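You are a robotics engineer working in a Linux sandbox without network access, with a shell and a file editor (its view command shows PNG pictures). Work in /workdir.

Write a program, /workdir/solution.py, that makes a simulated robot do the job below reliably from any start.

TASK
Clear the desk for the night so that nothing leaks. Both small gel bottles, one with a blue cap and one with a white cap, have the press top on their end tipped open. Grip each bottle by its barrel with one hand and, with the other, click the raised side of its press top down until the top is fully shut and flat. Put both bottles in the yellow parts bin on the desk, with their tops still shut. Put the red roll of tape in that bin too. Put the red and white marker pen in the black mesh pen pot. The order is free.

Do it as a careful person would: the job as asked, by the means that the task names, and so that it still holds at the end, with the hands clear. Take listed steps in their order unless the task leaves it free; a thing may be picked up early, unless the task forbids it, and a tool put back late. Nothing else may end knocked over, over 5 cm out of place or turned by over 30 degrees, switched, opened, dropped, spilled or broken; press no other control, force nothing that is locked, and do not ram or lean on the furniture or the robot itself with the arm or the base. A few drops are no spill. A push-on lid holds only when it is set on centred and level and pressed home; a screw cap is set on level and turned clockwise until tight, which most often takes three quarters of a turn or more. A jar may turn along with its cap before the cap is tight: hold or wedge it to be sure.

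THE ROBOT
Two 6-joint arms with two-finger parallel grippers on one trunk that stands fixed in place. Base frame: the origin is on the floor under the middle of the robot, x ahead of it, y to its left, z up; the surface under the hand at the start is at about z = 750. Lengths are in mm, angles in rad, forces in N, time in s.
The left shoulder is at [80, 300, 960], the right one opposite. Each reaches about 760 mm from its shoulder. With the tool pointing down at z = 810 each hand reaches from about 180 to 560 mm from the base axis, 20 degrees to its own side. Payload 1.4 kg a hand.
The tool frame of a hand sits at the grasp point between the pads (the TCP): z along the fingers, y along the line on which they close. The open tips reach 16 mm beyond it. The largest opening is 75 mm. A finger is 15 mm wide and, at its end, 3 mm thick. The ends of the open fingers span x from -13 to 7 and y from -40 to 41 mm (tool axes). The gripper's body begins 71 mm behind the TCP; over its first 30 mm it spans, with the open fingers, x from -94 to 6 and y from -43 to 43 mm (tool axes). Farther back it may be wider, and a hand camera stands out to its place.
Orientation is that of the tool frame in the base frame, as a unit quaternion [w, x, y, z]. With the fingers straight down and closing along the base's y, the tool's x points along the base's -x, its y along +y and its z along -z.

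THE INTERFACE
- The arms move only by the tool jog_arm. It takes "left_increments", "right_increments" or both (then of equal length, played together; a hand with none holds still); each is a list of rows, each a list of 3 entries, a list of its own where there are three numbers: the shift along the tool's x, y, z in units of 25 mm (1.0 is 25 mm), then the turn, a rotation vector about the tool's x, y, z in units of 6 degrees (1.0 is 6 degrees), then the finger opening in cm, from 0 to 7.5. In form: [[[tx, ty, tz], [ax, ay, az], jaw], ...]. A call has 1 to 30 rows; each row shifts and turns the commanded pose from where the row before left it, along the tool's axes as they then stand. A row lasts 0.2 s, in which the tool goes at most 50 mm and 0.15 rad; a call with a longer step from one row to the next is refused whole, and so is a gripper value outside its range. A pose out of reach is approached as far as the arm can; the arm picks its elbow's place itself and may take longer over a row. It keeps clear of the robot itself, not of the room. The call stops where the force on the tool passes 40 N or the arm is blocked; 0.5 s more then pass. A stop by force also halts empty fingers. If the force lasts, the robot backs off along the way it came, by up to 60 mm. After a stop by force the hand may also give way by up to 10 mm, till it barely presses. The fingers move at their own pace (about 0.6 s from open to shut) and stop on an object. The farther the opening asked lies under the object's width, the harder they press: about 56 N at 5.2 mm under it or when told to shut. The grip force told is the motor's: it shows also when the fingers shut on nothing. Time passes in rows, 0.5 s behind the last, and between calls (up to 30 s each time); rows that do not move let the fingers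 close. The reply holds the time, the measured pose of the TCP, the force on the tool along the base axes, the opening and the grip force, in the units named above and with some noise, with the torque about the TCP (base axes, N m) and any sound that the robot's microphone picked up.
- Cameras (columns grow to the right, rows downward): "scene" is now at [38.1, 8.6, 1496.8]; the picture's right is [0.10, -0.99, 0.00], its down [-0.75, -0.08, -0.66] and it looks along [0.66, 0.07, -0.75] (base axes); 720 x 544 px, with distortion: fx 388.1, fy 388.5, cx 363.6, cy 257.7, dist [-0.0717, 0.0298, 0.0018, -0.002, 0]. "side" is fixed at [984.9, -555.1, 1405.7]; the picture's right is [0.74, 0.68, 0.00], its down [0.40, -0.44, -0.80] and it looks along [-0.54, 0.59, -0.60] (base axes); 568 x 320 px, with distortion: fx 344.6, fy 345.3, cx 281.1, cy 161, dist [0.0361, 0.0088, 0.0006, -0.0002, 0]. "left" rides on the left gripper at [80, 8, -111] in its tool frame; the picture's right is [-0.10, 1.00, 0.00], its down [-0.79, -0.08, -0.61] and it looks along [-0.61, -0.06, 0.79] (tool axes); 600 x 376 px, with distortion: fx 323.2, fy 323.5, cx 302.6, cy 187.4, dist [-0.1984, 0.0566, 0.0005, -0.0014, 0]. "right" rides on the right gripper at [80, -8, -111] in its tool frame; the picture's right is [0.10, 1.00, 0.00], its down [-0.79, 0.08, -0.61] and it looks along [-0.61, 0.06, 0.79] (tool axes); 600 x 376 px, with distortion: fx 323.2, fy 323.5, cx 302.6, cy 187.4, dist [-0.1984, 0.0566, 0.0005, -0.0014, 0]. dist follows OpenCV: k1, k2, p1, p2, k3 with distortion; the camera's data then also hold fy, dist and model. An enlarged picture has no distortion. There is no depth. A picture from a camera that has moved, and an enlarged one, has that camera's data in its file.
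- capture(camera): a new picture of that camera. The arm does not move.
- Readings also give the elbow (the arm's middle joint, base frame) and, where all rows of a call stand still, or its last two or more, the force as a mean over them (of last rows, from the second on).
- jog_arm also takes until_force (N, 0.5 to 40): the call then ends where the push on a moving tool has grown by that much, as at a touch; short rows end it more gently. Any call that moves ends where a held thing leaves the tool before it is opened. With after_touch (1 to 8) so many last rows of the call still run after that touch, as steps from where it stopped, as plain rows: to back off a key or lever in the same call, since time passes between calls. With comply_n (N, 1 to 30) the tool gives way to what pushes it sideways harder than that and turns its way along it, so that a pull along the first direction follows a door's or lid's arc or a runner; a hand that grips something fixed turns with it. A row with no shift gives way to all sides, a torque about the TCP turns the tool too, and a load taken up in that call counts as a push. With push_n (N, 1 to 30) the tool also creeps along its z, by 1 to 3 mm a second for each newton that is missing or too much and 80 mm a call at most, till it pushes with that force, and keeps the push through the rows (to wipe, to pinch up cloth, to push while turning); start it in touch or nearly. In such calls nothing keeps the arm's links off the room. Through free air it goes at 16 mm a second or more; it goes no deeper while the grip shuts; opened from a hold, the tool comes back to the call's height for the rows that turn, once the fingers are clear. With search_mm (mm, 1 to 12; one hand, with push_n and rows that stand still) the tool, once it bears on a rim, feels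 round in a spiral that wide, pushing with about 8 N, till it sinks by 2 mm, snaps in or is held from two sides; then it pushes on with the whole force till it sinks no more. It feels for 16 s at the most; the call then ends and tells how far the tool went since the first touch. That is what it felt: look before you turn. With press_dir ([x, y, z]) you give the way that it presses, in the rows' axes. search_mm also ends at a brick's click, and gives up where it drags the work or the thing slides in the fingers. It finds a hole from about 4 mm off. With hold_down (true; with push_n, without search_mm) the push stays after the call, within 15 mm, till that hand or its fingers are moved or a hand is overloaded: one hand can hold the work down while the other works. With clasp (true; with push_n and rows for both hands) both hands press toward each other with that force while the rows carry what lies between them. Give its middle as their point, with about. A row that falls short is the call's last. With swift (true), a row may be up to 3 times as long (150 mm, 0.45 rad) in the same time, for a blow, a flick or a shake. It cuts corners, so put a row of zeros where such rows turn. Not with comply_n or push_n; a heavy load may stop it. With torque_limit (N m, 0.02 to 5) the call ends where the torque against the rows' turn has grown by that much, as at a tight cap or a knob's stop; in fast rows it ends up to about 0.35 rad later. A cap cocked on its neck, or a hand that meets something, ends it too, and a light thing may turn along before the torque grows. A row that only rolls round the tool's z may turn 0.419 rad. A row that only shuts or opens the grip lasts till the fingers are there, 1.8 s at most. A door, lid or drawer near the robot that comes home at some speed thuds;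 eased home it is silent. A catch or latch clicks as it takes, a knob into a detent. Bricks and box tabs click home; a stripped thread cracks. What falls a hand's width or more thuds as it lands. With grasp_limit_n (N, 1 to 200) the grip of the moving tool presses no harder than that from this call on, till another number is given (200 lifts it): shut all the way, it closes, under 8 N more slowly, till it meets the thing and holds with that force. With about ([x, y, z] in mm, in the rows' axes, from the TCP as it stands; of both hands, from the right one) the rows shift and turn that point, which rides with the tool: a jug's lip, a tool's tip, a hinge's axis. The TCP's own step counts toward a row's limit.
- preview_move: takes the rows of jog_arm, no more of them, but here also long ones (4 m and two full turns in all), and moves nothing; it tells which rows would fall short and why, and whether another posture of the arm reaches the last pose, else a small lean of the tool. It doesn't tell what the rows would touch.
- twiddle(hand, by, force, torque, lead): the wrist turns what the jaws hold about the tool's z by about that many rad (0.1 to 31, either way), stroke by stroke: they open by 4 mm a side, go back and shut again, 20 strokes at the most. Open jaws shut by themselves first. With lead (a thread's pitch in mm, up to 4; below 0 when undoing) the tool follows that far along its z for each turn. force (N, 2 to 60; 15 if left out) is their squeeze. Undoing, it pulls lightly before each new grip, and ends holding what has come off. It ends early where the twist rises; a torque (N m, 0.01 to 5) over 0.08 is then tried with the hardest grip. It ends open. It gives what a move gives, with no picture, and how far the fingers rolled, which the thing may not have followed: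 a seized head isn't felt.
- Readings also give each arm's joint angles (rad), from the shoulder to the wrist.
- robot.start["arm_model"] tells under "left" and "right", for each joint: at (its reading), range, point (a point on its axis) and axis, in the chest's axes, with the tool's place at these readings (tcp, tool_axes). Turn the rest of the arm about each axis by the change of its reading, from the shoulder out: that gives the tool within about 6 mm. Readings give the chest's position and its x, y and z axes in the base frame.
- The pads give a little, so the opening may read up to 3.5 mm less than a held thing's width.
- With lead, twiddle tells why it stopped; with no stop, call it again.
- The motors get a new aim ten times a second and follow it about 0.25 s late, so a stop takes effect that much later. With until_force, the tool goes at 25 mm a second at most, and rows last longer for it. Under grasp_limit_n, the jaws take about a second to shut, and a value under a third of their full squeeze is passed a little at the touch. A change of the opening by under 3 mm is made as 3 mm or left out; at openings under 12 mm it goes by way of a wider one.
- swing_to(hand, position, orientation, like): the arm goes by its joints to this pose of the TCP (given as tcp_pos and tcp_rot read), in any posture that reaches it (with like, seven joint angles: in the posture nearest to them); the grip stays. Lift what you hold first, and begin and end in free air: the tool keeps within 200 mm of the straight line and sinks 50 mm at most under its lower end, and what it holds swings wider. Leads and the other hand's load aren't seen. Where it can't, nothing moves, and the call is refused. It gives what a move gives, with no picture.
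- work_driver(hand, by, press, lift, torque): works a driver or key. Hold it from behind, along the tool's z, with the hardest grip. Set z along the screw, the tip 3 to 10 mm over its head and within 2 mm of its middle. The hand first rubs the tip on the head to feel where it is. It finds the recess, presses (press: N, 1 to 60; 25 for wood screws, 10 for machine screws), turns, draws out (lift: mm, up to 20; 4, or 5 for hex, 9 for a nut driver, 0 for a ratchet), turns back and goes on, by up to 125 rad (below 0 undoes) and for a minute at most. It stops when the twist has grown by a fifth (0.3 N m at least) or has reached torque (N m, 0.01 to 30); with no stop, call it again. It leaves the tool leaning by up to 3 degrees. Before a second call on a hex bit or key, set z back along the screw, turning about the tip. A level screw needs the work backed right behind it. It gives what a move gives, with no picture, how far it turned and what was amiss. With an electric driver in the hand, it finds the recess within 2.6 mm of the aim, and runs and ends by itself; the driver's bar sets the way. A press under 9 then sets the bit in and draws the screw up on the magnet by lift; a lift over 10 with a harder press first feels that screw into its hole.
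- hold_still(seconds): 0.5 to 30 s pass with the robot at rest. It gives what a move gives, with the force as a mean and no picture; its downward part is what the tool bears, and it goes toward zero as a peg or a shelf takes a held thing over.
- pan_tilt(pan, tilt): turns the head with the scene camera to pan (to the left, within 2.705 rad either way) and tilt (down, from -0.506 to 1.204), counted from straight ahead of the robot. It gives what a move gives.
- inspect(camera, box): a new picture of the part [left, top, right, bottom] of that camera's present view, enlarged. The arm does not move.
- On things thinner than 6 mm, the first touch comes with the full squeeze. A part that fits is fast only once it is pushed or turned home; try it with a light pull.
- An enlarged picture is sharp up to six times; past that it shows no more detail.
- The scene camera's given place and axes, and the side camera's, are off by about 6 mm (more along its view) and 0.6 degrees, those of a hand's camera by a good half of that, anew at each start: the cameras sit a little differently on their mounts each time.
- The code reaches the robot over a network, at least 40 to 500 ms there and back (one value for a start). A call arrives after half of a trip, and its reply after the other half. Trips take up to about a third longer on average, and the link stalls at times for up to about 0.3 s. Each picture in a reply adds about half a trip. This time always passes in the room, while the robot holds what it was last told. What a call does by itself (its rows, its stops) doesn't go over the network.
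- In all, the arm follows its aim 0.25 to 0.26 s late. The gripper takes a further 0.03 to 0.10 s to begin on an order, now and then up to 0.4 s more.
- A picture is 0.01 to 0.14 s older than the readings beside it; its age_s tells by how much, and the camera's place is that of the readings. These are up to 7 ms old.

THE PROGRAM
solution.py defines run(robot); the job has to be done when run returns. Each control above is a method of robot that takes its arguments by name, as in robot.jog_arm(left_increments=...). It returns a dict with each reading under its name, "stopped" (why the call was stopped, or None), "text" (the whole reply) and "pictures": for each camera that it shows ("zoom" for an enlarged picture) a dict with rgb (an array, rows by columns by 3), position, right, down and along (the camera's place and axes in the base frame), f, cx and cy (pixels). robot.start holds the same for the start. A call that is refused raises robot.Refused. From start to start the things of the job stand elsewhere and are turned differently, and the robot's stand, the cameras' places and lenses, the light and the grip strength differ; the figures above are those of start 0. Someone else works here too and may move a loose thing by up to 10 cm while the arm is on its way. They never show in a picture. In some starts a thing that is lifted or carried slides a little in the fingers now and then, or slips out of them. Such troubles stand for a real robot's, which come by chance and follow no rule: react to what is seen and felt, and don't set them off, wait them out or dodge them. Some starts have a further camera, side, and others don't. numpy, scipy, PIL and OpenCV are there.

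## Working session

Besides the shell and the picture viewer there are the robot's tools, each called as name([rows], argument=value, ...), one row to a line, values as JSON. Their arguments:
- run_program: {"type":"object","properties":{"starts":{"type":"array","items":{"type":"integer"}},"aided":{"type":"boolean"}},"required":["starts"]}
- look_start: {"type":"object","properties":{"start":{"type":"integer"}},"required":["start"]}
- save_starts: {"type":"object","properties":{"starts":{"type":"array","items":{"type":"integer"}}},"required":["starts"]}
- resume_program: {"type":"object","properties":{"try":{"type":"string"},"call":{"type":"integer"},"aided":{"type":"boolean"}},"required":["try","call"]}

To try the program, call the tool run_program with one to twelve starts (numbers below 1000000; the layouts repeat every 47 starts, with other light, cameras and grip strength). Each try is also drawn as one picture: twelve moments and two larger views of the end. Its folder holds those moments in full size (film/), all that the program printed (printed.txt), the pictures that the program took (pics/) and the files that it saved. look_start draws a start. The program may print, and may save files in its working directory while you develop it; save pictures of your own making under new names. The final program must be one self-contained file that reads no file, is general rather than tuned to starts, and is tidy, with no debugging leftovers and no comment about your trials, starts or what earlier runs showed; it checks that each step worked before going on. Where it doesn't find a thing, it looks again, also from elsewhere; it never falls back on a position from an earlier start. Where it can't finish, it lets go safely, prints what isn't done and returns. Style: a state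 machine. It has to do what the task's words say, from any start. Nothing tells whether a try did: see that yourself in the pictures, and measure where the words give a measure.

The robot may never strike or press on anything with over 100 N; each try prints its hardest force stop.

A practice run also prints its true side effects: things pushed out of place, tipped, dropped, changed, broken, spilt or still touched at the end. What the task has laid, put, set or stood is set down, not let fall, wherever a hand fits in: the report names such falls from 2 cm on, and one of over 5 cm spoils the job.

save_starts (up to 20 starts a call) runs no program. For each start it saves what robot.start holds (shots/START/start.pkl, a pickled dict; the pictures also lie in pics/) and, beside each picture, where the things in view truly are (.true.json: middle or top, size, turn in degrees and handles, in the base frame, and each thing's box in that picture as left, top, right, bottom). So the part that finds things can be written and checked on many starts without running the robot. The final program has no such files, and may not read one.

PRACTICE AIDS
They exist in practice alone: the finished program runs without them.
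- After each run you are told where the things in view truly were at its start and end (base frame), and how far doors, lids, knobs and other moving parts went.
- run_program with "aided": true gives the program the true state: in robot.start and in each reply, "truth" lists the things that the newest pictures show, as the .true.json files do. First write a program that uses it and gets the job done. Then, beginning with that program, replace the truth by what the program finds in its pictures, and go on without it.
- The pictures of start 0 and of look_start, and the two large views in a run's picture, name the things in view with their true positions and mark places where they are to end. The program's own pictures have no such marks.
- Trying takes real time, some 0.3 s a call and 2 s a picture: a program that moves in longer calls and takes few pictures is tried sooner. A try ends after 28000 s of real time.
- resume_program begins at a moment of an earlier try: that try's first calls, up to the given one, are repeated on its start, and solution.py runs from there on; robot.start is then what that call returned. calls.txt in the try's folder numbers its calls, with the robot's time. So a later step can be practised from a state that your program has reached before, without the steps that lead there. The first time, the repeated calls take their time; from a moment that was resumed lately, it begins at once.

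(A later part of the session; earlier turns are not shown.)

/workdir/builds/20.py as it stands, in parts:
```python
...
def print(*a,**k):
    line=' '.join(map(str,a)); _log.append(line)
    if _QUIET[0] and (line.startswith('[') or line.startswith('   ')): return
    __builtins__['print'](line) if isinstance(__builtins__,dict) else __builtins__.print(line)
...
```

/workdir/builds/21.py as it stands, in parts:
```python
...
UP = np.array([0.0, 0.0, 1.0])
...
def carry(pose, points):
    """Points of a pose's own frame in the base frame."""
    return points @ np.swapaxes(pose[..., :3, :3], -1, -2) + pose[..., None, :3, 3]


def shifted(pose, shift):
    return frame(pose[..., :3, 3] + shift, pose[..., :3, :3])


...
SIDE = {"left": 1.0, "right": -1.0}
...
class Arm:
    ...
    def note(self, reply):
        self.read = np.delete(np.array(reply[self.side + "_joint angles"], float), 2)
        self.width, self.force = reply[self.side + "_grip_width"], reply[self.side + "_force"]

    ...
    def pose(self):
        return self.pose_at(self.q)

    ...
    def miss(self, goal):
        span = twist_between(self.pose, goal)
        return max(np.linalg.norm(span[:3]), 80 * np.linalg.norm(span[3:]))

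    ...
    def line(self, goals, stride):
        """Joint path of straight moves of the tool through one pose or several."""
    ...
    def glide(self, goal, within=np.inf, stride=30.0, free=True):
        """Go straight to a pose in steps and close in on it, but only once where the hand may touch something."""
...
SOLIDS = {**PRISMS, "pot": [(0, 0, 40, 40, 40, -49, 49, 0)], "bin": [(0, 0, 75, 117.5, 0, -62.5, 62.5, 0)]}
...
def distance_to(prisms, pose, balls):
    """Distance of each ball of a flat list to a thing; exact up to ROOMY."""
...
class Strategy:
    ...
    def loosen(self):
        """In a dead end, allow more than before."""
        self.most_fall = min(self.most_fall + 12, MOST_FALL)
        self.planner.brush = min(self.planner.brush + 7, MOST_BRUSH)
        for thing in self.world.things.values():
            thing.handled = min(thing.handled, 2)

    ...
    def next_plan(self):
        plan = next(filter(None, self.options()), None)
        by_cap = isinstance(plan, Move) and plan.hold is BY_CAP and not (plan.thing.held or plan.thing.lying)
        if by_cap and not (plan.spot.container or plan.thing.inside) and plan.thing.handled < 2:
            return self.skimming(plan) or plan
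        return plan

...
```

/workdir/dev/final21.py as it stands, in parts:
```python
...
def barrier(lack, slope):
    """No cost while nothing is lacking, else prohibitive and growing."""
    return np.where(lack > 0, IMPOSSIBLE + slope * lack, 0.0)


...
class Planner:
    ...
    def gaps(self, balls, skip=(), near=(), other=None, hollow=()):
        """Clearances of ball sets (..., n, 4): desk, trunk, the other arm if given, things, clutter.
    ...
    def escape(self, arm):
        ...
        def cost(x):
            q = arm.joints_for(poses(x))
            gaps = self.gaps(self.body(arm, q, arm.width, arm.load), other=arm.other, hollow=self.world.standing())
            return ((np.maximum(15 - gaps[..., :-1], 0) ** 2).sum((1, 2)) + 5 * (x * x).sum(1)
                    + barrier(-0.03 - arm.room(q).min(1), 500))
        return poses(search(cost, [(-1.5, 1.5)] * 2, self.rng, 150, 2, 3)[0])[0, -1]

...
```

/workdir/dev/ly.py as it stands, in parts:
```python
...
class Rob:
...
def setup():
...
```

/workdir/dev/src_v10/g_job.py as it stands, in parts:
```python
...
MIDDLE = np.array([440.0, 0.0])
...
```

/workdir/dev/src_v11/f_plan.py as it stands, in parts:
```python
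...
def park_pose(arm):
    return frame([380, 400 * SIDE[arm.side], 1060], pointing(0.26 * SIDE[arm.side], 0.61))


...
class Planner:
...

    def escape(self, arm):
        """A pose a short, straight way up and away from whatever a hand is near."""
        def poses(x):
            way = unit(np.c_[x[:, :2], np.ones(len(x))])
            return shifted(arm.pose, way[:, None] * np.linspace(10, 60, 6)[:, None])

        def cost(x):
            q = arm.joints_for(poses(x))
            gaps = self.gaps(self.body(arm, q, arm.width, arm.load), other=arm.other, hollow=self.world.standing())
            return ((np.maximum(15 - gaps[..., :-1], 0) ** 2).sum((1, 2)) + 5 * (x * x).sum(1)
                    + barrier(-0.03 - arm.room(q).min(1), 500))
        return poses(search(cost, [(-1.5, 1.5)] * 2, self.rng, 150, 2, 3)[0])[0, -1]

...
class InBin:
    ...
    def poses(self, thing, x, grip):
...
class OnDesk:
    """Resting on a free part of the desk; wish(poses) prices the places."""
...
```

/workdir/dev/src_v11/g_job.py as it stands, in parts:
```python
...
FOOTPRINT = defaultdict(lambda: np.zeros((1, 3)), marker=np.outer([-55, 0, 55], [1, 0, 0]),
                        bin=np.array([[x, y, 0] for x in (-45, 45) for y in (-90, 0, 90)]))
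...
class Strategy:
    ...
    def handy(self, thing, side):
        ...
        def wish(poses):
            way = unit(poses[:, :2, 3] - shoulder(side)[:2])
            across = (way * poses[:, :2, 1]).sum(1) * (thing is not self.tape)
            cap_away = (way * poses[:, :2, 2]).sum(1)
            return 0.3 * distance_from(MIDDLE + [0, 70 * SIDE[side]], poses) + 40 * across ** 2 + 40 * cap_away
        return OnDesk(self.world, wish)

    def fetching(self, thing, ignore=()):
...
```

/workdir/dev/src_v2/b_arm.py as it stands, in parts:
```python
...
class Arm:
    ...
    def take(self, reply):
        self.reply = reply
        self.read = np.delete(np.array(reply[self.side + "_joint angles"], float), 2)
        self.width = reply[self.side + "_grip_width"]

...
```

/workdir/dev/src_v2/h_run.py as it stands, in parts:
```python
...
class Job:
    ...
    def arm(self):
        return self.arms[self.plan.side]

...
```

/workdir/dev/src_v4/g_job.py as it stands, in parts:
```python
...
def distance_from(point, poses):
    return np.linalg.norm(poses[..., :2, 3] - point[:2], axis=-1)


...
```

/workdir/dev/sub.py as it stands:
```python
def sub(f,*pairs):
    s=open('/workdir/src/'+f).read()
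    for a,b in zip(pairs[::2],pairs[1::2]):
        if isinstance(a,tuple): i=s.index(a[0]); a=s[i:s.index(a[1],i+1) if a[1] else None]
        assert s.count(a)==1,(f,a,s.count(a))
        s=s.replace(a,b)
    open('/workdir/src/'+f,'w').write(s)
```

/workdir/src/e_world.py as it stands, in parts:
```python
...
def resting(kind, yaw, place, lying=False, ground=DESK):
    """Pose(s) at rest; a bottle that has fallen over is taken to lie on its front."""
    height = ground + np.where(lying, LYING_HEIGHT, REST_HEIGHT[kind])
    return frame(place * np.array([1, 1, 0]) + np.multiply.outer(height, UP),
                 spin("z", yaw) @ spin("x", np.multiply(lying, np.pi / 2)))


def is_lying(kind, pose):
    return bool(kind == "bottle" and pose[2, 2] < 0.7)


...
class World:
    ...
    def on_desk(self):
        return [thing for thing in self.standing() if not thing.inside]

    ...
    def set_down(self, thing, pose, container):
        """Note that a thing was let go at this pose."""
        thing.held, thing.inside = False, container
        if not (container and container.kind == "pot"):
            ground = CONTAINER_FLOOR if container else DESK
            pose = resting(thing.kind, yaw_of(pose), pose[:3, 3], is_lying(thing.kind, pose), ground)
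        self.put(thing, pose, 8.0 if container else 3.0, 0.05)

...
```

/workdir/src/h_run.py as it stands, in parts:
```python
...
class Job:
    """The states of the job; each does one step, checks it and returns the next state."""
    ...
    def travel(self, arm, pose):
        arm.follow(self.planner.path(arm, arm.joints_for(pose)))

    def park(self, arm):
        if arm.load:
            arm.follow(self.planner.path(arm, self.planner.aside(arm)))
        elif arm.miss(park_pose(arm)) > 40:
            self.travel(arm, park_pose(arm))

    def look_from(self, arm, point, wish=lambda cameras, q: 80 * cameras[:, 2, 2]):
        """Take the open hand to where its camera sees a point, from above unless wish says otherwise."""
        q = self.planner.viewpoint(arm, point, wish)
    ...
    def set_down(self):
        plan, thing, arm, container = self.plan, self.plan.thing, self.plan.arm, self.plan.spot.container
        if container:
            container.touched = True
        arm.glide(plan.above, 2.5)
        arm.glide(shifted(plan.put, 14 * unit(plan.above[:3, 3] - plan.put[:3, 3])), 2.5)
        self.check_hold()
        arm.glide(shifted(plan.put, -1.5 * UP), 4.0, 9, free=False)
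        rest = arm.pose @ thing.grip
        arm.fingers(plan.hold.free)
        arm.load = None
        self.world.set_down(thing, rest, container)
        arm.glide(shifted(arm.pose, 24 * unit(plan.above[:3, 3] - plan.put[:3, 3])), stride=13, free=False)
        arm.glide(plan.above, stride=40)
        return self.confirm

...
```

```bash
cd /workdir && cat > dev/ly2.py <<'EOF'
exec(open('/workdir/dev/ly.py').read())
job,w,T=setup(); b=T['blue bottle']; S=job.strategy
x,y,deg=map(float,sys.argv[1:4])     # direction of the cap
b.pose=resting('bottle',np.radians(deg+90),np.array([x,y,0.]),True); b.handled=2; print('cap way',b.pose[:3,2]*100)
for i in range(6):
    t=time.process_time(); plan=S.next_plan()
    if plan is None: print('dead end'); S.loosen(); continue
    print(type(plan).__name__,plan.arm.side,plan.hold.name,plan.thing.name,'cost %.0f'%plan.cost,'take z',plan.take[:3,2]*100,end=' ')
    if isinstance(plan,Station): print(); break
    rest=plan.rest if isinstance(plan,Move) else plan.track[-1]
    print('->',rest[:3,3],'cap',rest[:3,2]*100,'cpu %.0f'%(time.process_time()-t),flush=True)
    plan.thing.handled+=1
    w.set_down(plan.thing,rest,plan.spot.container if isinstance(plan,Move) else None)
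EOF
OMP_NUM_THREADS=1 timeout 200 python3 dev/ly2.py 443 34 154
```

```text
cap way [-89.9  43.8   0. ]
Move right flanks blue bottle cost 154 take z [ 18.1  -6.5 -98.1] -> [454.9  22.7 762.5] cap [-80.  60.   0.] cpu 18
Move right flanks blue bottle cost 149 take z [ 14.1  -7.2 -98.7] -> [441.4  33.8 762.5] cap [-88.2  47.2   0. ] cpu 19
Move right flanks blue bottle cost 148 take z [ 14.8  -6.  -98.7] -> [441.4  33.8 762.5] cap [-88.2  47.2   0. ] cpu 19
Move right flanks blue bottle cost 148 take z [ 14.7  -6.1 -98.7] -> [441.4  33.8 762.5] cap [-88.2  47.2   0. ] cpu 19
Move right flanks blue bottle cost 148 take z [ 14.7  -6.1 -98.7] -> [441.4  33.8 762.5] cap [-88.2  47.2   0. ] cpu 20
Move right flanks blue bottle cost 148 take z [ 14.7  -6.1 -98.7] -> [438.8  33.8 762.5] cap [-88.2  47.2   0. ] cpu 19
```

```bash
cd /workdir && cp -r src dev/src_v12 && cat > /tmp/e4.py <<'EOF'
exec(open('/workdir/dev/sub.py').read())
sub('f_plan.py', '''    def escape(self, arm):
''', '''    def beside_bottle(self, arm):
        """Whether a hand is so close to a bottle on the desk that a sideways start could topple it."""
        balls = arm.balls(arm.q, arm.width)
        return any(distance_to(SOLIDS["bottle"], thing.pose, balls).min() < 15
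                   for thing in self.world.on_desk() if thing.kind == "bottle")

    def escape(self, arm):
''')
sub('h_run.py', '''        elif arm.miss(park_pose(arm)) > 40:
            self.travel(arm, park_pose(arm))
''', '''        elif arm.miss(park_pose(arm)) > 40:
            if self.planner.beside_bottle(arm):
                arm.glide(self.planner.escape(arm), stride=21, free=False)
            self.travel(arm, park_pose(arm))
''', '''        self.world.set_down(thing, rest, container)
        arm.glide(shifted(arm.pose, 24''', '''        self.world.set_down(thing, rest, container)
        thing.stops.append(thing.pose)
        arm.glide(shifted(arm.pose, 24''')
sub('g_job.py', '''            return 0.3 * distance_from(MIDDLE + [0, 70 * SIDE[side]], poses) + 40 * across ** 2 + 40 * cap_away
        return OnDesk(self.world, wish)
''', '''            cost = 0.3 * distance_from(MIDDLE + [0, 70 * SIDE[side]], poses) + 40 * across ** 2 + 40 * cap_away
            return cost + self.hard_to_raise(thing, poses) if thing.lying else cost
        return OnDesk(self.world, wish)

    def hard_to_raise(self, bottle, poses):
        """Cost of laying a bottle where tall things crowd its cap's end, or where it has been laid before."""
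        tall = [carry(other.pose, FOOTPRINT[other.kind]) for other in self.world.on_desk() if not other.is_flat]
        room = cKDTree(np.vstack([*tall, np.zeros(3)])[:, :2]).query(carry(poses, 70 * UP[None])[:, 0, :2])[0]
        again = sum(np.maximum(100 - distance_from(stop[:2, 3], poses), 0)
                    for stop in bottle.stops if is_lying(bottle.kind, stop))
        return (2 * np.maximum(160 - room, 0) + 2 * again) * (poses[:, 2, 2] < 0.7)
''')
EOF
python3 /tmp/e4.py; sed -i 's/^    w.set_down(plan.thing,rest,plan.spot.container if isinstance(plan,Move) else None)/&; plan.thing.stops.append(plan.thing.pose)/' dev/ly2.py
(OMP_NUM_THREADS=1 timeout 250 python3 dev/ly2.py 443 34 154 > /tmp/a.txt 2>&1 &  OMP_NUM_THREADS=1 timeout 250 python3 dev/ly2.py 345 125 -25 > /tmp/b.txt 2>&1; wait); cat /tmp/a.txt /tmp/b.txt
```

```text
cap way [-89.9  43.8   0. ]
Move right flanks blue bottle cost 183 take z [ 21.1  -4.7 -97.6] -> [471.4 -13.7 762.5] cap [-96.2 -27.3   0. ] cpu 23
Move left cap blue bottle cost 76 take z [ 46.3  12.8 -87.7] -> [419.5  36.8 794.5] cap [  0.   0. 100.] cpu 11
Station right faces blue bottle cost 36 take z [-41.7  68.  -60.3] 
cap way [ 90.6 -42.3   0. ]
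Move right flanks blue bottle cost 251 take z [  5.9   6.1 -99.6] -> [486.  -22.7 762.5] cap [ 25.4 -96.7   0. ] cpu 18
Move right cap blue bottle cost 198 take z [-19.   64.6 -74. ] -> [310.7 148.5 794.5] cap [  0.   0. 100.] cpu 13
Station left faces blue bottle cost 45 take z [-16.9 -77.8 -60.6] 
```

```bash
cd /workdir && cat > dev/esc.py <<'EOF'
# would the escape before parking be within the joints' range, at the moments recorded in aided tries?
exec(open('/workdir/dev/ly.py').read())
def load(d):
    f=open(glob.glob(d+'/**/rec.pkl',recursive=True)[0],'rb'); out=[]
    while 1:
        try: out.append(pickle.load(f))
        except EOFError: return out
NAMES={'hand gel bottle':'blue bottle','nearly empty gel bottle':'white bottle','pen pot':'pot','parts bin':'bin'}
n=0; rooms=[]
for d in sorted(glob.glob('/workdir/runs/037_*')+glob.glob('/workdir/runs/045_*')):
    log=load(d); job=Job(Rob()); w=job.world; T=w.things
    for (name,kw,rep),(n2,k2,r2) in zip(log,log[1:]):
        if not isinstance(rep,dict): continue
        for t in rep.get('truth') or []:
            if t['name'] in NAMES: 
                th=T[NAMES[t['name']]]; th.pose=resting(th.kind,np.radians(t['yaw']),np.array(t['centre'])); th.z=t['centre'][2]
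        if n2!='jog_arm' or 'grasp_limit_n' in k2 or not isinstance(r2,dict): continue
        a=w.arms[list(k2)[0].split('_')[0]]
        for x in job.arms: x.note(rep)
        if a.width<33 or r2[a.side+'_tcp_pos'][2]<a.pose[2,3]+60: continue
        for th in T.values(): th.inside=T['bin'] if th.kind=='bottle' and th.pose is not None and th.z>796 else None
        if job.planner.beside_bottle(a):
            e=job.planner.escape(a); q=a.line(e,10)
            gap=lambda qq:min(distance_to(SOLIDS['bottle'],th.pose,a.balls(qq,a.width)).min() for th in w.on_desk() if th.kind=='bottle')
            g=[gap(x) for x in [a.q,*q]]; rooms.append(a.room(q).min())
            print(d[-3:],a.side,'w%d'%a.width,'room %.2f->%.2f'%(a.room(a.q),rooms[-1]),'way',e[:3,3]-a.pose[:3,3],'gap %.0f min %.0f end %.0f'%(g[0],min(g),g[-1]))
print(len(rooms),min(rooms))
EOF
(OMP_NUM_THREADS=1 timeout 280 python3 dev/esc.py > /tmp/a.txt 2>&1; OMP_NUM_THREADS=1 timeout 150 python3 dev/ly2.py 520 20 60 >> /tmp/a.txt 2>&1) & (for p in "560 -120 -40" "400 230 100" "600 -30 170"; do OMP_NUM_THREADS=1 timeout 150 python3 dev/ly2.py $p; done > /tmp/b.txt 2>&1); wait; cat /tmp/a.txt /tmp/b.txt
```

```text
Traceback (most recent call last):
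  File "/workdir/dev/esc.py", line 19, in <module>
    for x in job.arms: x.note(rep)
                       ~~~~~~^^^^^
  File "/workdir/src/b_arm.py", line 32, in note
    self.read = np.delete(np.array(reply[self.side + "_joint angles"], float), 2)
                                   ~~~~~^^^^^^^^^^^^^^^^^^^^^^^^^^^^^
KeyError: 'left_joint angles'
cap way [50.  86.6  0. ]
Move right flanks blue bottle cost 195 take z [ 21.4  39.1 -89.5] -> [301.7 166.1 762.5] cap [-51.5  85.7   0. ] cpu 14
Move left cap blue bottle cost 88 take z [ 21.3 -43.2 -87.6] -> [419.8  34.2 794.5] cap [  0.   0. 100.] cpu 11
Station right faces blue bottle cost 36 take z [-39.9  69.2 -60.1] 
cap way [ 76.6 -64.3   0. ]
Move right cap blue bottle cost 217 take z [ 51.2 -44.4 -73.5] -> [319.7 139.3 762.5] cap [-51.9  85.5   0. ] cpu 14
Move left cap blue bottle cost 82 take z [ 28.4 -45.8 -84.2] -> [418.5  36.2 794.5] cap [  0.   0. 100.] cpu 11
Station right faces blue bottle cost 41 take z [-37.9  72.1 -58. ] 
cap way [-17.4  98.5   0. ]
Move left cap blue bottle cost 69 take z [  6.1 -36.9 -92.7] -> [477.4  48.  794.5] cap [  0.   0. 100.] cpu 14
Move left barrel blue bottle cost 73 take z [  9.3  -9.7 -99.1] -> [311.7 146.7 794.5] cap [  0.   0. 100.] cpu 10
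Station left faces blue bottle cost 45 take z [-14.1 -78.5 -60.3] 
cap way [-98.5  17.4   0. ]
Move left cap blue bottle cost 51 take z [ 58.1  -6.5 -81.1] -> [457.5  45.7 794.5] cap [  0.   0. 100.] cpu 12
Move left barrel blue bottle cost 75 take z [  6.8  -6.6 -99.6] -> [302.9 159.2 794.5] cap [  0.   0. 100.] cpu 10
Station left faces blue bottle cost 47 take z [-35.6 -71.1 -60.6] 
```

```bash
cd /workdir && python3 - <<'EOF'
s=open('dev/esc.py').read()
s=s.replace("        if not isinstance(rep,dict): continue\n","        if not isinstance(rep,dict): continue\n        if 'left_joint angles' in rep: last=rep\n").replace("x.note(rep)","x.note(last)")
open('dev/esc.py','w').write(s)
EOF
OMP_NUM_THREADS=1 timeout 280 python3 dev/esc.py
```

```text
t25 left w38 room 0.21->0.21 way [-30.1  27.   44.4] gap 7 min 7 end 30
t25 left w37 room 0.53->0.39 way [-23.6  23.3  50. ] gap 5 min 5 end 30
t25 left w37 room 0.28->0.26 way [-39.4  12.8  43.4] gap 4 min 4 end 30
t25 left w37 room 0.46->0.34 way [-24.8  22.   50. ] gap 5 min 5 end 30
t25 right w50 room 0.18->-0.02 way [ 0.  0. 60.] gap 12 min 12 end 30
t26 right w50 room 0.07->0.08 way [-20.9 -38.8  40.7] gap 6 min 6 end 30
t26 right w37 room 0.30->0.32 way [-29.9  24.8  45.8] gap 5 min 5 end 30
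t26 right w49 room 0.35->0.19 way [ 0.  0. 60.] gap 13 min 13 end 30
t27 left w38 room 0.21->-0.03 way [-10.5 -10.6  58.1] gap 9 min 9 end 30
t27 left w38 room 0.65->0.52 way [-11.1  43.1  40.3] gap 2 min 2 end 30
t27 right w38 room 0.51->0.35 way [ 16.7 -45.6  35.2] gap 6 min 6 end 30
t27 right w50 room 0.32->0.16 way [ 0.  0. 60.] gap 14 min 14 end 30
t27 right w50 room 0.32->0.33 way [-0.4 -6.  59.7] gap 14 min 14 end 30
t27 right w38 room 0.38->0.21 way [-39.1   1.7  45.4] gap 5 min 5 end 30
t28 left w38 room 0.20->0.24 way [ 21.  -46.3  31.9] gap -3 min -3 end 30
t28 left w49 room 0.37->0.13 way [25.5  8.4 53.6] gap 10 min 10 end 30
t28 left w37 room 0.67->0.49 way [ 44.4 -27.3  29.6] gap 3 min 3 end 30
t28 right w49 room 0.26->0.16 way [ 26.9 -14.2  51.7] gap 12 min 12 end 30
t29 right w50 room 0.10->0.02 way [-6.7 14.9 57.7] gap 14 min 14 end 30
t29 right w38 room 0.20->-0.00 way [-12.4  21.5  54.6] gap 5 min 5 end 30
t29 right w38 room 0.21->0.07 way [-17.7  38.   43. ] gap 6 min 6 end 30
t29 left w37 room 0.20->0.07 way [-26.2 -29.6  45.1] gap 6 min 6 end 30
t30 left w38 room 0.21->-0.02 way [-18.7 -33.3  46.3] gap 5 min 5 end 30
t30 left w50 room 0.50->0.45 way [15.5 10.5 57. ] gap 8 min 8 end 30
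t30 right w37 room 0.51->0.28 way [ 40.5 -30.5  32.1] gap 4 min 4 end 30
t30 right w50 room 0.02->0.00 way [-26.   25.   47.9] gap 14 min 14 end 30
t31 left w38 room 0.50->0.37 way [ 0.  0. 60.] gap 8 min 8 end 30
t31 left w38 room 0.75->0.73 way [-42.1  26.9  33.2] gap 5 min 5 end 30
t31 left w50 room 0.03->0.00 way [-18.6 -25.2  51.2] gap 12 min 12 end 28
t32 left w38 room 0.84->0.80 way [ 9.  44.3 39.5] gap 3 min 3 end 30
t32 right w38 room 0.21->-0.02 way [ 0.  0. 60.] gap 14 min 14 end 30
t32 right w49 room -0.01->-0.01 way [-18.6  34.8  45.2] gap 13 min 13 end 30
t34 left w37 room 0.32->0.12 way [-15.2 -44.3  37.5] gap 6 min 6 end 30
t34 left w49 room 0.19->-0.00 way [ 0.6 13.8 58.4] gap 13 min 13 end 30
t34 left w37 room 0.87->0.82 way [-10.3  49.2  32.8] gap 5 min 5 end 30
t34 right w49 room 0.16->0.17 way [  0.  -22.4  55.7] gap 13 min 13 end 30
t66 left w37 room 0.23->0.20 way [ -4.2 -12.5  58.5] gap 7 min 7 end 30
t66 right w37 room 0.41->0.33 way [ 10.8 -35.5  47.1] gap 7 min 7 end 30
t71 left w38 room 0.80->0.72 way [  5.5 -28.2  52.7] gap 7 min 7 end 30
t71 right w38 room 0.95->0.94 way [-30.  -38.6  34.8] gap 6 min 6 end 30
t71 left w49 room 0.21->-0.03 way [12.1  5.4 58.5] gap 11 min 11 end 30
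t90 right w37 room 0.62->0.65 way [-14.   45.7  36.3] gap -3 min -3 end 30
t90 left w50 room 0.42->0.27 way [-4.4  6.2 59.5] gap 14 min 14 end 30
t90 right w37 room 0.14->0.15 way [-40.3   2.9  44.4] gap -4 min -4 end 30
t90 right w49 room 0.38->0.06 way [ 26.5 -16.5  51.2] gap 11 min 11 end 30
146 left w38 room 0.56->0.50 way [ 4.3 49.8 33.2] gap 0 min 0 end 30
146 right w38 room 0.49->0.50 way [31.3  6.9 50.7] gap 5 min 5 end 30
146 left w50 room 0.35->0.17 way [ 0.  0. 60.] gap 13 min 13 end 30
147 left w38 room 0.20->-0.02 way [13.  17.2 56. ] gap 2 min 2 end 30
147 right w50 room 0.20->0.04 way [ 0.  0. 60.] gap 15 min 15 end 30
148 right w37 room 1.02->0.80 way [ 0.  0. 60.] gap 11 min 11 end 30
148 left w38 room 0.22->-0.02 way [22.1 22.  51.3] gap -4 min -4 end 30
148 right w49 room 0.40->0.29 way [ -8.7 -10.2  58.5] gap 12 min 12 end 30
148 right w38 room 0.20->-0.01 way [-4.5 -2.1 59.8] gap 9 min 9 end 30
148 left w49 room 0.38->0.20 way [ 1.3 11.  59. ] gap 14 min 14 end 30
149 right w38 room 0.21->0.16 way [ 36.7 -34.6  32.5] gap 6 min 6 end 30
149 right w37 room 0.43->0.22 way [ 39.1 -33.   31.3] gap 4 min 4 end 30
149 right w49 room 0.35->0.18 way [ 0.  0. 60.] gap 14 min 14 end 30
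150 right w38 room 0.43->0.21 way [-10.8  47.6  34.9] gap 3 min 3 end 30
150 right w37 room 0.55->0.27 way [29.9 -1.9 52. ] gap 3 min 3 end 30
150 right w38 room 0.16->0.00 way [-41.4  30.8  30.6] gap 6 min 6 end 30
151 left w38 room 0.29->0.29 way [-7.6 43.  41.1] gap 3 min 3 end 30
151 right w38 room 0.33->-0.03 way [ 29.6 -18.8  48.7] gap -2 min -2 end 30
152 right w37 room 0.34->0.02 way [ 48.6 -13.8  32.4] gap -1 min -1 end 30
152 right w37 room 0.35->0.33 way [-11.  -40.8  42.6] gap 7 min 7 end 30
152 left w49 room 0.34->0.35 way [-8.  14.3 57.7] gap 12 min 12 end 30
153 left w38 room 0.82->0.59 way [ 24.9 -38.6  38.6] gap 7 min 7 end 30
153 right w49 room 0.35->0.18 way [ 0.  0. 60.] gap 15 min 15 end 30
153 right w38 room 0.27->0.27 way [-29.3   8.6  51.7] gap 3 min 3 end 30
153 right w50 room 0.28->0.11 way [ 0.  0. 60.] gap 15 min 15 end 30
154 left w38 room 0.74->0.63 way [-18.2 -46.   33.9] gap 6 min 6 end 30
154 left w49 room 0.40->0.40 way [24.6  4.6 54.5] gap 10 min 10 end 30
154 left w37 room 0.02->0.02 way [ -2.6 -16.   57.8] gap 5 min 5 end 30
154 left w49 room 0.35->0.10 way [15.8  3.1 57.8] gap 13 min 13 end 30
155 right w37 room 0.30->0.20 way [-48.4  14.8  32.3] gap 1 min 1 end 30
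155 right w50 room 0.31->0.02 way [ 24.6 -19.8  51. ] gap 13 min 13 end 30
155 right w38 room 0.39->0.40 way [ 0.  0. 60.] gap 10 min 10 end 30
155 left w50 room 0.28->0.11 way [ 0.  0. 60.] gap 15 min 15 end 30
155 right w37 room 0.31->-0.01 way [ 1.9 11.  59. ] gap 8 min 8 end 30
155 left w49 room 0.22->0.06 way [ 0.  0. 60.] gap 13 min 13 end 30
156 left w50 room 0.19->0.21 way [15.3 32.9 47.8] gap 8 min 8 end 30
156 left w38 room 0.39->0.09 way [ 24.4 -45.2  31.1] gap 7 min 7 end 30
156 right w50 room 0.18->0.05 way [-3.4  1.8 59.9] gap 14 min 14 end 30
156 left w38 room 0.22->0.05 way [-0.2 20.7 56.3] gap 2 min 2 end 30
157 right w38 room 0.63->0.63 way [32.7 26.  43.1] gap -1 min -1 end 30
157 right w49 room 0.40->0.23 way [ 0.  0. 60.] gap 15 min 15 end 30
157 left w52 room 0.20->0.16 way [ 8.  35.3 47.9] gap 6 min 6 end 30
157 right w37 room 0.38->0.19 way [ 0.  0. 60.] gap 13 min 13 end 30
157 left w50 room 0.10->-0.02 way [-12.1   8.8  58.1] gap 13 min 13 end 30
89 -0.0271156562299526
```

```bash
cd /workdir && cat > /tmp/e5.py <<'EOF'
exec(open('/workdir/dev/sub.py').read())
sub('f_plan.py', '''            return ((np.maximum(15 - gaps[..., :-1], 0) ** 2).sum((1, 2)) + 5 * (x * x).sum(1)
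                    + barrier(-0.03 - arm.room(q).min(1), 500))
''', '''            room = arm.room(q).min(1)
            return ((np.maximum(15 - gaps[..., :-1], 0) ** 2).sum((1, 2)) + 5 * (x * x).sum(1)
                    + barrier(-0.03 - room, 500) + 150 * np.maximum(0.1 - room, 0))
''')
EOF
python3 /tmp/e5.py; OMP_NUM_THREADS=1 timeout 280 python3 dev/esc.py > /tmp/a.txt; awk '{split($5,r,">"); if (r[2]+0<0.03) print}' /tmp/a.txt | head -12; awk '{if ($(NF-2)+0 < $(NF-4)+0) print "closer:", $0}' /tmp/a.txt | head; ./mk.sh final; python3 dev/names.py solution.py; cp solution.py dev/final22.py; diff dev/final21.py solution.py
```

```text
t29 right w38 room 0.20->-0.02 way [-10.6  21.6  55. ] gap 5 min 5 end 30
t30 right w50 room 0.02->0.02 way [-28.3  25.9  46.1] gap 14 min 13 end 30
t32 right w49 room -0.01->-0.00 way [-19.9  37.   42.8] gap 13 min 13 end 30
147 left w38 room 0.20->0.00 way [10.3 19.2 55.9] gap 2 min 2 end 30
148 left w38 room 0.22->0.01 way [18.8 25.  51.2] gap -4 min -4 end 30
150 right w38 room 0.16->-0.01 way [-40.8  32.3  29.8] gap 6 min 6 end 30
151 right w38 room 0.33->-0.00 way [ 26.  -19.5  50.4] gap -2 min -2 end 30
154 left w37 room 0.02->0.02 way [ -2.6 -16.   57.8] gap 5 min 5 end 30
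155 right w37 room 0.31->-0.01 way [ 1.9 11.  59. ] gap 8 min 8 end 30
89 -0.01792203548806559
closer: t30 right w50 room 0.02->0.02 way [-28.3  25.9  46.1] gap 14 min 13 end 30
built builds/22.py
undefined: set()
unknown attributes: {'pan_tilt', 'jog_arm', 'swing_to', 'capture', 'inspect', 'start', 'stop', 'Refused', '_replace'}
unused: ['run']
long lines: []
1436a1437,1442
>     def beside_bottle(self, arm):
>         """Whether a hand is so close to a bottle on the desk that a sideways start could topple it."""
>         balls = arm.balls(arm.q, arm.width)
>         return any(distance_to(SOLIDS["bottle"], thing.pose, balls).min() < 15
>                    for thing in self.world.on_desk() if thing.kind == "bottle")
> 
1445a1452
>             room = arm.room(q).min(1)
1447c1454
<                     + barrier(-0.03 - arm.room(q).min(1), 500))
---
>                     + barrier(-0.03 - room, 500) + 150 * np.maximum(0.1 - room, 0))
1904c1911,1912
<             return 0.3 * distance_from(MIDDLE + [0, 70 * SIDE[side]], poses) + 40 * across ** 2 + 40 * cap_away
---
>             cost = 0.3 * distance_from(MIDDLE + [0, 70 * SIDE[side]], poses) + 40 * across ** 2 + 40 * cap_away
>             return cost + self.hard_to_raise(thing, poses) if thing.lying else cost
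1906a1915,1922
>     def hard_to_raise(self, bottle, poses):
>         """Cost of laying a bottle where tall things crowd its cap's end, or where it has been laid before."""
>         tall = [carry(other.pose, FOOTPRINT[other.kind]) for other in self.world.on_desk() if not other.is_flat]
>         room = cKDTree(np.vstack([*tall, np.zeros(3)])[:, :2]).query(carry(poses, 70 * UP[None])[:, 0, :2])[0]
>         again = sum(np.maximum(100 - distance_from(stop[:2, 3], poses), 0)
>                     for stop in bottle.stops if is_lying(bottle.kind, stop))
>         return (2 * np.maximum(160 - room, 0) + 2 * again) * (poses[:, 2, 2] < 0.7)
> 
2114a2131,2132
>             if self.planner.beside_bottle(arm):
>                 arm.glide(self.planner.escape(arm), stride=21, free=False)
2335a2354
>         thing.stops.append(thing.pose)
awk: cmd. line:1: (FILENAME=/tmp/a.txt FNR=90) fatal: attempt to access field -2
```

run_program(starts=[240,198,199,200,201,202], aided=false)

```text
start 240: the program ran to its end; ended at 566 s after 343 calls; force stops 0; side effects: none; picture: runs/051_start240/film.png
truly, at the start (base frame, mm): hand gel bottle middle [637.0, -177.0, 794.0], turned -101.0 degrees; blue press top middle [637.0, -177.0, 850.0], turned to 20.0 degrees (shut 0.0, open 20.0); parts bin middle [657.0, 192.0, 812.0], turned -114.0 degrees; nearly empty gel bottle middle [520.0, 81.0, 794.0], turned 110.0 degrees; white press top middle [521.0, 81.0, 850.0], turned to 20.0 degrees (shut 0.0, open 20.0); insulating tape middle [305.0, 175.0, 759.0], turned -93.0 degrees; marker pen middle [586.0, -70.0, 759.0], turned 58.0 degrees; pen pot middle [430.0, 130.0, 799.0], turned -108.0 degrees; rechargeable battery middle [395.0, 436.0, 778.0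], turned 140.0 degrees; rechargeable battery middle [420.0, 461.0, 778.0], turned 29.0 degrees; rechargeable battery middle [369.0, 461.0, 778.0], turned 103.0 degrees; battery rack middle [382.0, 474.0, 761.0], turned -45.0 degrees; rechargeable battery middle [395.0, 486.0, 778.0], turned -8.0 degrees; rechargeable battery middle [344.0, 486.0, 778.0], turned 66.0 degrees; large steel washer middle [578.0, 366.0, 752.0], turned -45.0 degrees; rechargeable battery middle [369.0, 512.0, 778.0], turned -45.0 degrees
truly, at the end (base frame, mm): hand gel bottle middle [661.0, 193.0, 798.0], turned -20.0 degrees; blue press top middle [661.0, 193.0, 854.0], turned to 0.0 degrees (shut 0.0, open 20.0); parts bin middle [657.0, 192.0, 812.0], turned -114.0 degrees; nearly empty gel bottle middle [717.0, 169.0, 798.0], turned 151.0 degrees; white press top middle [717.0, 169.0, 854.0], turned to 0.0 degrees (shut 0.0, open 20.0); insulating tape middle [591.0, 214.0, 763.0], turned -91.0 degrees; marker pen middle [492.0, 57.0, 820.0], turned 126.0 degrees; pen pot middle [487.0, 71.0, 799.0], turned -108.0 degrees; rechargeable battery middle [395.0, 436.0, 778.0], turned 140.0 degrees; rechargeable battery middle [369.0, 461.0, 778.0], turned 103.0 degrees; rechargeable battery middle [420.0, 461.0, 778.0], turned 29.0 degrees; rechargeable battery middle [395.0, 486.0, 778.0], turned -8.0 degrees; rechargeable battery middle [344.0, 486.0, 778.0], turned 66.0 degrees; rechargeable battery middle [369.0, 512.0, 778.0], turned -45.0 degrees; battery rack middle [382.0, 474.0, 761.0], turned -45.0 degrees; test button middle [477.0, 527.0, 786.0], slid to -0.0 (shut 0.0, open 2.0)
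truly, parts that move: blue press top turns from 0 (shut) to 20 (open) degrees: 20 at the start, -0 to 20 on the way, 0 at the end; white press top turns from 0 (shut) to 20 (open) degrees: 20 at the start, -0 to 20 on the way, 0 at the end; test button slides from 0 (shut) to 2 (open) mm: -0 at the start, -0 to -0 on the way, -0 at the end; battery tester lid turns from 0 (shut) to 125 (open) degrees: -0 at the start, -0 to -0 on the way, -0 at the end

start 198: the program ran to its end; ended at 603 s after 433 calls; force stops 0; side effects: none; picture: runs/051_start198/film.png
truly, at the start (base frame, mm): hand gel bottle middle [625.0, -116.0, 794.0], turned 137.0 degrees; blue press top middle [625.0, -116.0, 850.0], turned to 20.0 degrees (shut 0.0, open 20.0); parts bin middle [748.0, 163.0, 812.0], turned 34.0 degrees; nearly empty gel bottle middle [549.0, 109.0, 794.0], turned 48.0 degrees; white press top middle [549.0, 109.0, 850.0], turned to 20.0 degrees (shut 0.0, open 20.0); insulating tape middle [437.0, 17.0, 759.0], turned -5.0 degrees; marker pen middle [581.0, -31.0, 759.0], turned -84.0 degrees; pen pot middle [483.0, 202.0, 799.0], turned 107.0 degrees; rechargeable battery middle [395.0, 436.0, 778.0], turned 140.0 degrees; rechargeable battery middle [420.0, 461.0, 778.0], turned 29.0 degrees; rechargeable battery middle [369.0, 461.0, 778.0], turned 103.0 degrees; battery rack middle [382.0, 474.0, 761.0], turned -45.0 degrees; rechargeable battery middle [395.0, 486.0, 778.0], turned -8.0 degrees; rechargeable battery middle [344.0, 486.0, 778.0], turned 66.0 degrees; large steel washer middle [571.0, 359.0, 752.0], turned -45.0 degrees; rechargeable battery middle [369.0, 512.0, 778.0], turned -45.0 degrees
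truly, at the end (base frame, mm): hand gel bottle middle [750.0, 150.0, 798.0], turned 0.0 degrees; blue press top middle [750.0, 150.0, 854.0], turned to 0.0 degrees (shut 0.0, open 20.0); parts bin middle [751.0, 161.0, 812.0], turned 33.0 degrees; nearly empty gel bottle middle [800.0, 98.0, 798.0], turned -32.0 degrees; white press top middle [800.0, 98.0, 854.0], turned to 0.0 degrees (shut 0.0, open 20.0); insulating tape middle [732.0, 213.0, 763.0], turned 10.0 degrees; marker pen middle [478.0, 203.0, 821.0], turned 55.0 degrees; pen pot middle [483.0, 202.0, 799.0], turned 106.0 degrees; rechargeable battery middle [395.0, 436.0, 778.0], turned 140.0 degrees; rechargeable battery middle [369.0, 461.0, 778.0], turned 103.0 degrees; rechargeable battery middle [420.0, 461.0, 778.0], turned 29.0 degrees; rechargeable battery middle [395.0, 486.0, 778.0], turned -8.0 degrees; rechargeable battery middle [344.0, 486.0, 778.0], turned 66.0 degrees; rechargeable battery middle [369.0, 512.0, 778.0], turned -45.0 degrees; battery rack middle [382.0, 474.0, 761.0], turned -45.0 degrees; test button middle [477.0, 527.0, 786.0], slid to -0.0 (shut 0.0, open 2.0)
truly, parts that move: blue press top turns from 0 (shut) to 20 (open) degrees: 20 at the start, -0 to 20 on the way, 0 at the end; white press top turns from 0 (shut) to 20 (open) degrees: 20 at the start, -0 to 20 on the way, 0 at the end; test button slides from 0 (shut) to 2 (open) mm: -0 at the start, -0 to -0 on the way, -0 at the end; battery tester lid turns from 0 (shut) to 125 (open) degrees: -0 at the start, -0 to -0 on the way, -0 at the end

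start 199: the program ran to its end; ended at 499 s after 317 calls; force stops 0; side effects: none; picture: runs/051_start199/film.png
truly, at the start (base frame, mm): hand gel bottle middle [501.0, -117.0, 794.0], turned 134.0 degrees; blue press top middle [501.0, -117.0, 850.0], turned to 20.0 degrees (shut 0.0, open 20.0); parts bin middle [689.0, 67.0, 812.0], turned -46.0 degrees; nearly empty gel bottle middle [419.0, 112.0, 794.0], turned 172.0 degrees; white press top middle [419.0, 113.0, 850.0], turned to 20.0 degrees (shut 0.0, open 20.0); insulating tape middle [334.0, 221.0, 759.0], turned 144.0 degrees; marker pen middle [432.0, -47.0, 759.0], turned -14.0 degrees; pen pot middle [580.0, 318.0, 799.0], turned 32.0 degrees; rechargeable battery middle [359.0, 400.0, 778.0], turned 140.0 degrees; rechargeable battery middle [385.0, 426.0, 778.0], turned 29.0 degrees; rechargeable battery middle [334.0, 426.0, 778.0], turned 103.0 degrees; rechargeable battery middle [359.0, 451.0, 778.0], turned -8.0 degrees; battery rack middle [346.0, 438.0, 761.0], turned -45.0 degrees; white gel bottle cap middle [419.0, 112.0, 836.0], turned 172.0 degrees; rechargeable battery middle [308.0, 451.0, 778.0], turned 66.0 degrees; rechargeable battery middle [334.0, 477.0, 778.0], turned -45.0 degrees
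truly, at the end (base frame, mm): hand gel bottle middle [615.0, 31.0, 798.0], turned -104.0 degrees; blue press top middle [615.0, 31.0, 854.0], turned to 0.0 degrees (shut 0.0, open 20.0); parts bin middle [689.0, 67.0, 812.0], turned -46.0 degrees; nearly empty gel bottle middle [701.0, 67.0, 798.0], turned -40.0 degrees; white press top middle [701.0, 67.0, 854.0], turned to 0.0 degrees (shut 0.0, open 20.0); insulating tape middle [671.0, 31.0, 763.0], turned 119.0 degrees; marker pen middle [573.0, 317.0, 821.0], turned -71.0 degrees; pen pot middle [580.0, 318.0, 799.0], turned 32.0 degrees; rechargeable battery middle [359.0, 400.0, 778.0], turned 140.0 degrees; rechargeable battery middle [385.0, 426.0, 778.0], turned 29.0 degrees; rechargeable battery middle [334.0, 426.0, 778.0], turned 103.0 degrees; rechargeable battery middle [359.0, 451.0, 778.0], turned -8.0 degrees; rechargeable battery middle [308.0, 451.0, 778.0], turned 66.0 degrees; rechargeable battery middle [334.0, 477.0, 778.0], turned -45.0 degrees; test button middle [442.0, 491.0, 786.0], slid to -0.0 (shut 0.0, open 2.0); battery tester lid middle [478.0, 527.0, 806.0], turned to -0.0 degrees (shut 0.0, open 125.0)
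truly, parts that move: blue press top turns from 0 (shut) to 20 (open) degrees: 20 at the start, -0 to 20 on the way, 0 at the end; white press top turns from 0 (shut) to 20 (open) degrees: 20 at the start, -0 to 20 on the way, 0 at the end; test button slides from 0 (shut) to 2 (open) mm: -0 at the start, -0 to -0 on the way, -0 at the end; battery tester lid turns from 0 (shut) to 125 (open) degrees: -0 at the start, -0 to -0 on the way, -0 at the end

start 200: the program ran to its end; ended at 460 s after 321 calls; force stops 0; side effects: none; picture: runs/051_start200/film.png
truly, at the start (base frame, mm): hand gel bottle middle [678.0, -110.0, 794.0], turned -117.0 degrees; blue press top middle [678.0, -110.0, 850.0], turned to 20.0 degrees (shut 0.0, open 20.0); parts bin middle [688.0, 115.0, 812.0], turned -129.0 degrees; nearly empty gel bottle middle [488.0, -31.0, 794.0], turned -65.0 degrees; white press top middle [488.0, -31.0, 850.0], turned to 20.0 degrees (shut 0.0, open 20.0); insulating tape middle [297.0, 93.0, 759.0], turned -167.0 degrees; marker pen middle [583.0, -222.0, 759.0], turned -36.0 degrees; pen pot middle [518.0, 66.0, 799.0], turned -44.0 degrees; rechargeable battery middle [395.0, 365.0, 778.0], turned 140.0 degrees; rechargeable battery middle [420.0, 390.0, 778.0], turned 29.0 degrees; rechargeable battery middle [369.0, 390.0, 778.0], turned 103.0 degrees; rechargeable battery middle [395.0, 416.0, 778.0], turned -8.0 degrees; battery rack middle [382.0, 403.0, 761.0], turned -45.0 degrees; rechargeable battery middle [344.0, 416.0, 778.0], turned 66.0 degrees; rechargeable battery middle [369.0, 441.0, 778.0], turned -45.0 degrees; test button middle [477.0, 456.0, 786.0], slid to -0.0 (shut 0.0, open 2.0)
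truly, at the end (base frame, mm): hand gel bottle middle [691.0, 111.0, 798.0], turned -38.0 degrees; blue press top middle [691.0, 111.0, 854.0], turned to 0.0 degrees (shut 0.0, open 20.0); parts bin middle [688.0, 115.0, 812.0], turned -129.0 degrees; nearly empty gel bottle middle [759.0, 79.0, 798.0], turned -6.0 degrees; white press top middle [759.0, 79.0, 854.0], turned to 0.0 degrees (shut 0.0, open 20.0); insulating tape middle [659.0, 169.0, 763.0], turned -134.0 degrees; marker pen middle [510.0, 52.0, 819.0], turned 72.0 degrees; pen pot middle [518.0, 67.0, 799.0], turned -44.0 degrees; rechargeable battery middle [369.0, 390.0, 778.0], turned 103.0 degrees; rechargeable battery middle [395.0, 416.0, 778.0], turned -8.0 degrees; rechargeable battery middle [395.0, 365.0, 778.0], turned 140.0 degrees; rechargeable battery middle [420.0, 390.0, 778.0], turned 29.0 degrees; rechargeable battery middle [344.0, 416.0, 778.0], turned 66.0 degrees; rechargeable battery middle [369.0, 441.0, 778.0], turned -45.0 degrees; test button middle [477.0, 456.0, 786.0], slid to -0.0 (shut 0.0, open 2.0); battery rack middle [382.0, 403.0, 761.0], turned -45.0 degrees
truly, parts that move: blue press top turns from 0 (shut) to 20 (open) degrees: 20 at the start, -0 to 20 on the way, 0 at the end; white press top turns from 0 (shut) to 20 (open) degrees: 20 at the start, -0 to 20 on the way, 0 at the end; test button slides from 0 (shut) to 2 (open) mm: -0 at the start, -0 to -0 on the way, -0 at the end; battery tester lid turns from 0 (shut) to 125 (open) degrees: -0 at the start, -0 to -0 on the way, -0 at the end

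start 201: the program ran to its end; ended at 598 s after 416 calls; force stops 0; side effects: none; picture: runs/051_start201/film.png
truly, at the start (base frame, mm): hand gel bottle middle [721.0, -21.0, 794.0], turned 101.0 degrees; blue press top middle [721.0, -21.0, 850.0], turned to 20.0 degrees (shut 0.0, open 20.0); parts bin middle [800.0, 279.0, 812.0], turned 116.0 degrees; nearly empty gel bottle middle [552.0, 69.0, 794.0], turned 128.0 degrees; white press top middle [552.0, 69.0, 850.0], turned to 20.0 degrees (shut 0.0, open 20.0); insulating tape middle [429.0, 272.0, 759.0], turned 79.0 degrees; marker pen middle [655.0, -33.0, 759.0], turned -43.0 degrees; pen pot middle [549.0, 391.0, 799.0], turned -105.0 degrees; rechargeable battery middle [324.0, 436.0, 778.0], turned 140.0 degrees; rechargeable battery middle [349.0, 461.0, 778.0], turned 29.0 degrees; rechargeable battery middle [298.0, 461.0, 778.0], turned 103.0 degrees; rechargeable battery middle [324.0, 486.0, 778.0], turned -8.0 degrees; battery rack middle [311.0, 474.0, 761.0], turned -45.0 degrees; test button middle [407.0, 527.0, 786.0], slid to -0.0 (shut 0.0, open 2.0); battery tester middle [429.0, 549.0, 779.0], turned -45.0 degrees; battery tester lid middle [443.0, 563.0, 806.0], turned to -0.0 degrees (shut 0.0, open 125.0)
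truly, at the end (base frame, mm): hand gel bottle middle [822.0, 274.0, 798.0], turned -159.0 degrees; blue press top middle [822.0, 274.0, 854.0], turned to 0.0 degrees (shut 0.0, open 20.0); parts bin middle [802.0, 265.0, 812.0], turned 115.0 degrees; nearly empty gel bottle middle [881.0, 294.0, 798.0], turned -160.0 degrees; white press top middle [881.0, 294.0, 854.0], turned to 0.0 degrees (shut 0.0, open 20.0); insulating tape middle [758.0, 224.0, 763.0], turned 97.0 degrees; marker pen middle [551.0, 387.0, 821.0], turned -65.0 degrees; pen pot middle [549.0, 391.0, 799.0], turned -105.0 degrees; rechargeable battery middle [324.0, 436.0, 778.0], turned 140.0 degrees; rechargeable battery middle [349.0, 461.0, 778.0], turned 29.0 degrees; rechargeable battery middle [298.0, 461.0, 778.0], turned 103.0 degrees; rechargeable battery middle [324.0, 486.0, 778.0], turned -8.0 degrees; test button middle [407.0, 527.0, 786.0], slid to -0.0 (shut 0.0, open 2.0); battery tester lid middle [443.0, 563.0, 806.0], turned to -0.0 degrees (shut 0.0, open 125.0); rechargeable battery middle [273.0, 486.0, 778.0], turned 66.0 degrees; rechargeable battery middle [298.0, 512.0, 778.0], turned -45.0 degrees
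truly, parts that move: blue press top turns from 0 (shut) to 20 (open) degrees: 20 at the start, -0 to 20 on the way, 0 at the end; white press top turns from 0 (shut) to 20 (open) degrees: 20 at the start, -0 to 20 on the way, 0 at the end; test button slides from 0 (shut) to 2 (open) mm: -0 at the start, -0 to -0 on the way, -0 at the end; battery tester lid turns from 0 (shut) to 125 (open) degrees: -0 at the start, -0 to -0 on the way, -0 at the end

start 202: the program ran to its end; ended at 818 s after 524 calls; force stops 0; side effects: none; picture: runs/051_start202/film.png
truly, at the start (base frame, mm): hand gel bottle middle [684.0, -195.0, 794.0], turned -54.0 degrees; blue press top middle [684.0, -195.0, 850.0], turned to 20.0 degrees (shut 0.0, open 20.0); parts bin middle [711.0, 65.0, 812.0], turned -6.0 degrees; nearly empty gel bottle middle [469.0, -21.0, 794.0], turned -149.0 degrees; white press top middle [469.0, -20.0, 850.0], turned to 20.0 degrees (shut 0.0, open 20.0); insulating tape middle [431.0, 93.0, 759.0], turned 88.0 degrees; marker pen middle [580.0, -83.0, 759.0], turned -47.0 degrees; pen pot middle [404.0, 221.0, 799.0], turned 139.0 degrees; rechargeable battery middle [359.0, 400.0, 778.0], turned 140.0 degrees; rechargeable battery middle [385.0, 426.0, 778.0], turned 29.0 degrees; large steel washer middle [506.0, 293.0, 752.0], turned -45.0 degrees; rechargeable battery middle [334.0, 426.0, 778.0], turned 103.0 degrees; rechargeable battery middle [359.0, 451.0, 778.0], turned -8.0 degrees; battery rack middle [346.0, 438.0, 761.0], turned -45.0 degrees; rechargeable battery middle [308.0, 451.0, 778.0], turned 66.0 degrees; rechargeable battery middle [334.0, 477.0, 778.0], turned -45.0 degrees
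truly, at the end (base frame, mm): hand gel bottle middle [677.0, 59.0, 798.0], turned 161.0 degrees; blue press top middle [677.0, 59.0, 854.0], turned to 0.0 degrees (shut 0.0, open 20.0); parts bin middle [676.0, 73.0, 812.0], turned -23.0 degrees; nearly empty gel bottle middle [707.0, 110.0, 798.0], turned -170.0 degrees; white press top middle [707.0, 110.0, 854.0], turned to 0.0 degrees (shut 0.0, open 20.0); insulating tape middle [657.0, 8.0, 763.0], turned 162.0 degrees; marker pen middle [401.0, 230.0, 821.0], turned -101.0 degrees; pen pot middle [404.0, 221.0, 799.0], turned 139.0 degrees; rechargeable battery middle [359.0, 400.0, 778.0], turned 140.0 degrees; rechargeable battery middle [385.0, 426.0, 778.0], turned 29.0 degrees; rechargeable battery middle [334.0, 426.0, 778.0], turned 103.0 degrees; rechargeable battery middle [359.0, 451.0, 778.0], turned -8.0 degrees; test button middle [442.0, 491.0, 786.0], slid to -0.0 (shut 0.0, open 2.0); rechargeable battery middle [308.0, 451.0, 778.0], turned 66.0 degrees; rechargeable battery middle [334.0, 477.0, 778.0], turned -45.0 degrees; battery tester lid middle [478.0, 527.0, 806.0], turned to -0.0 degrees (shut 0.0, open 125.0)
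truly, parts that move: blue press top turns from 0 (shut) to 20 (open) degrees: 20 at the start, -0 to 20 on the way, 0 at the end; white press top turns from 0 (shut) to 20 (open) degrees: 20 at the start, -0 to 20 on the way, 0 at the end; test button slides from 0 (shut) to 2 (open) mm: -0 at the start, -0 to -0 on the way, -0 at the end; battery tester lid turns from 0 (shut) to 125 (open) degrees: -0 at the start, -0 to -0 on the way, -0 at the end
trouble: the right hand does not hold the marker
trouble: the left arm was stopped: stopped in row 13 (left hand): the held thing left the tool; the commanded pose is now the measured one
```

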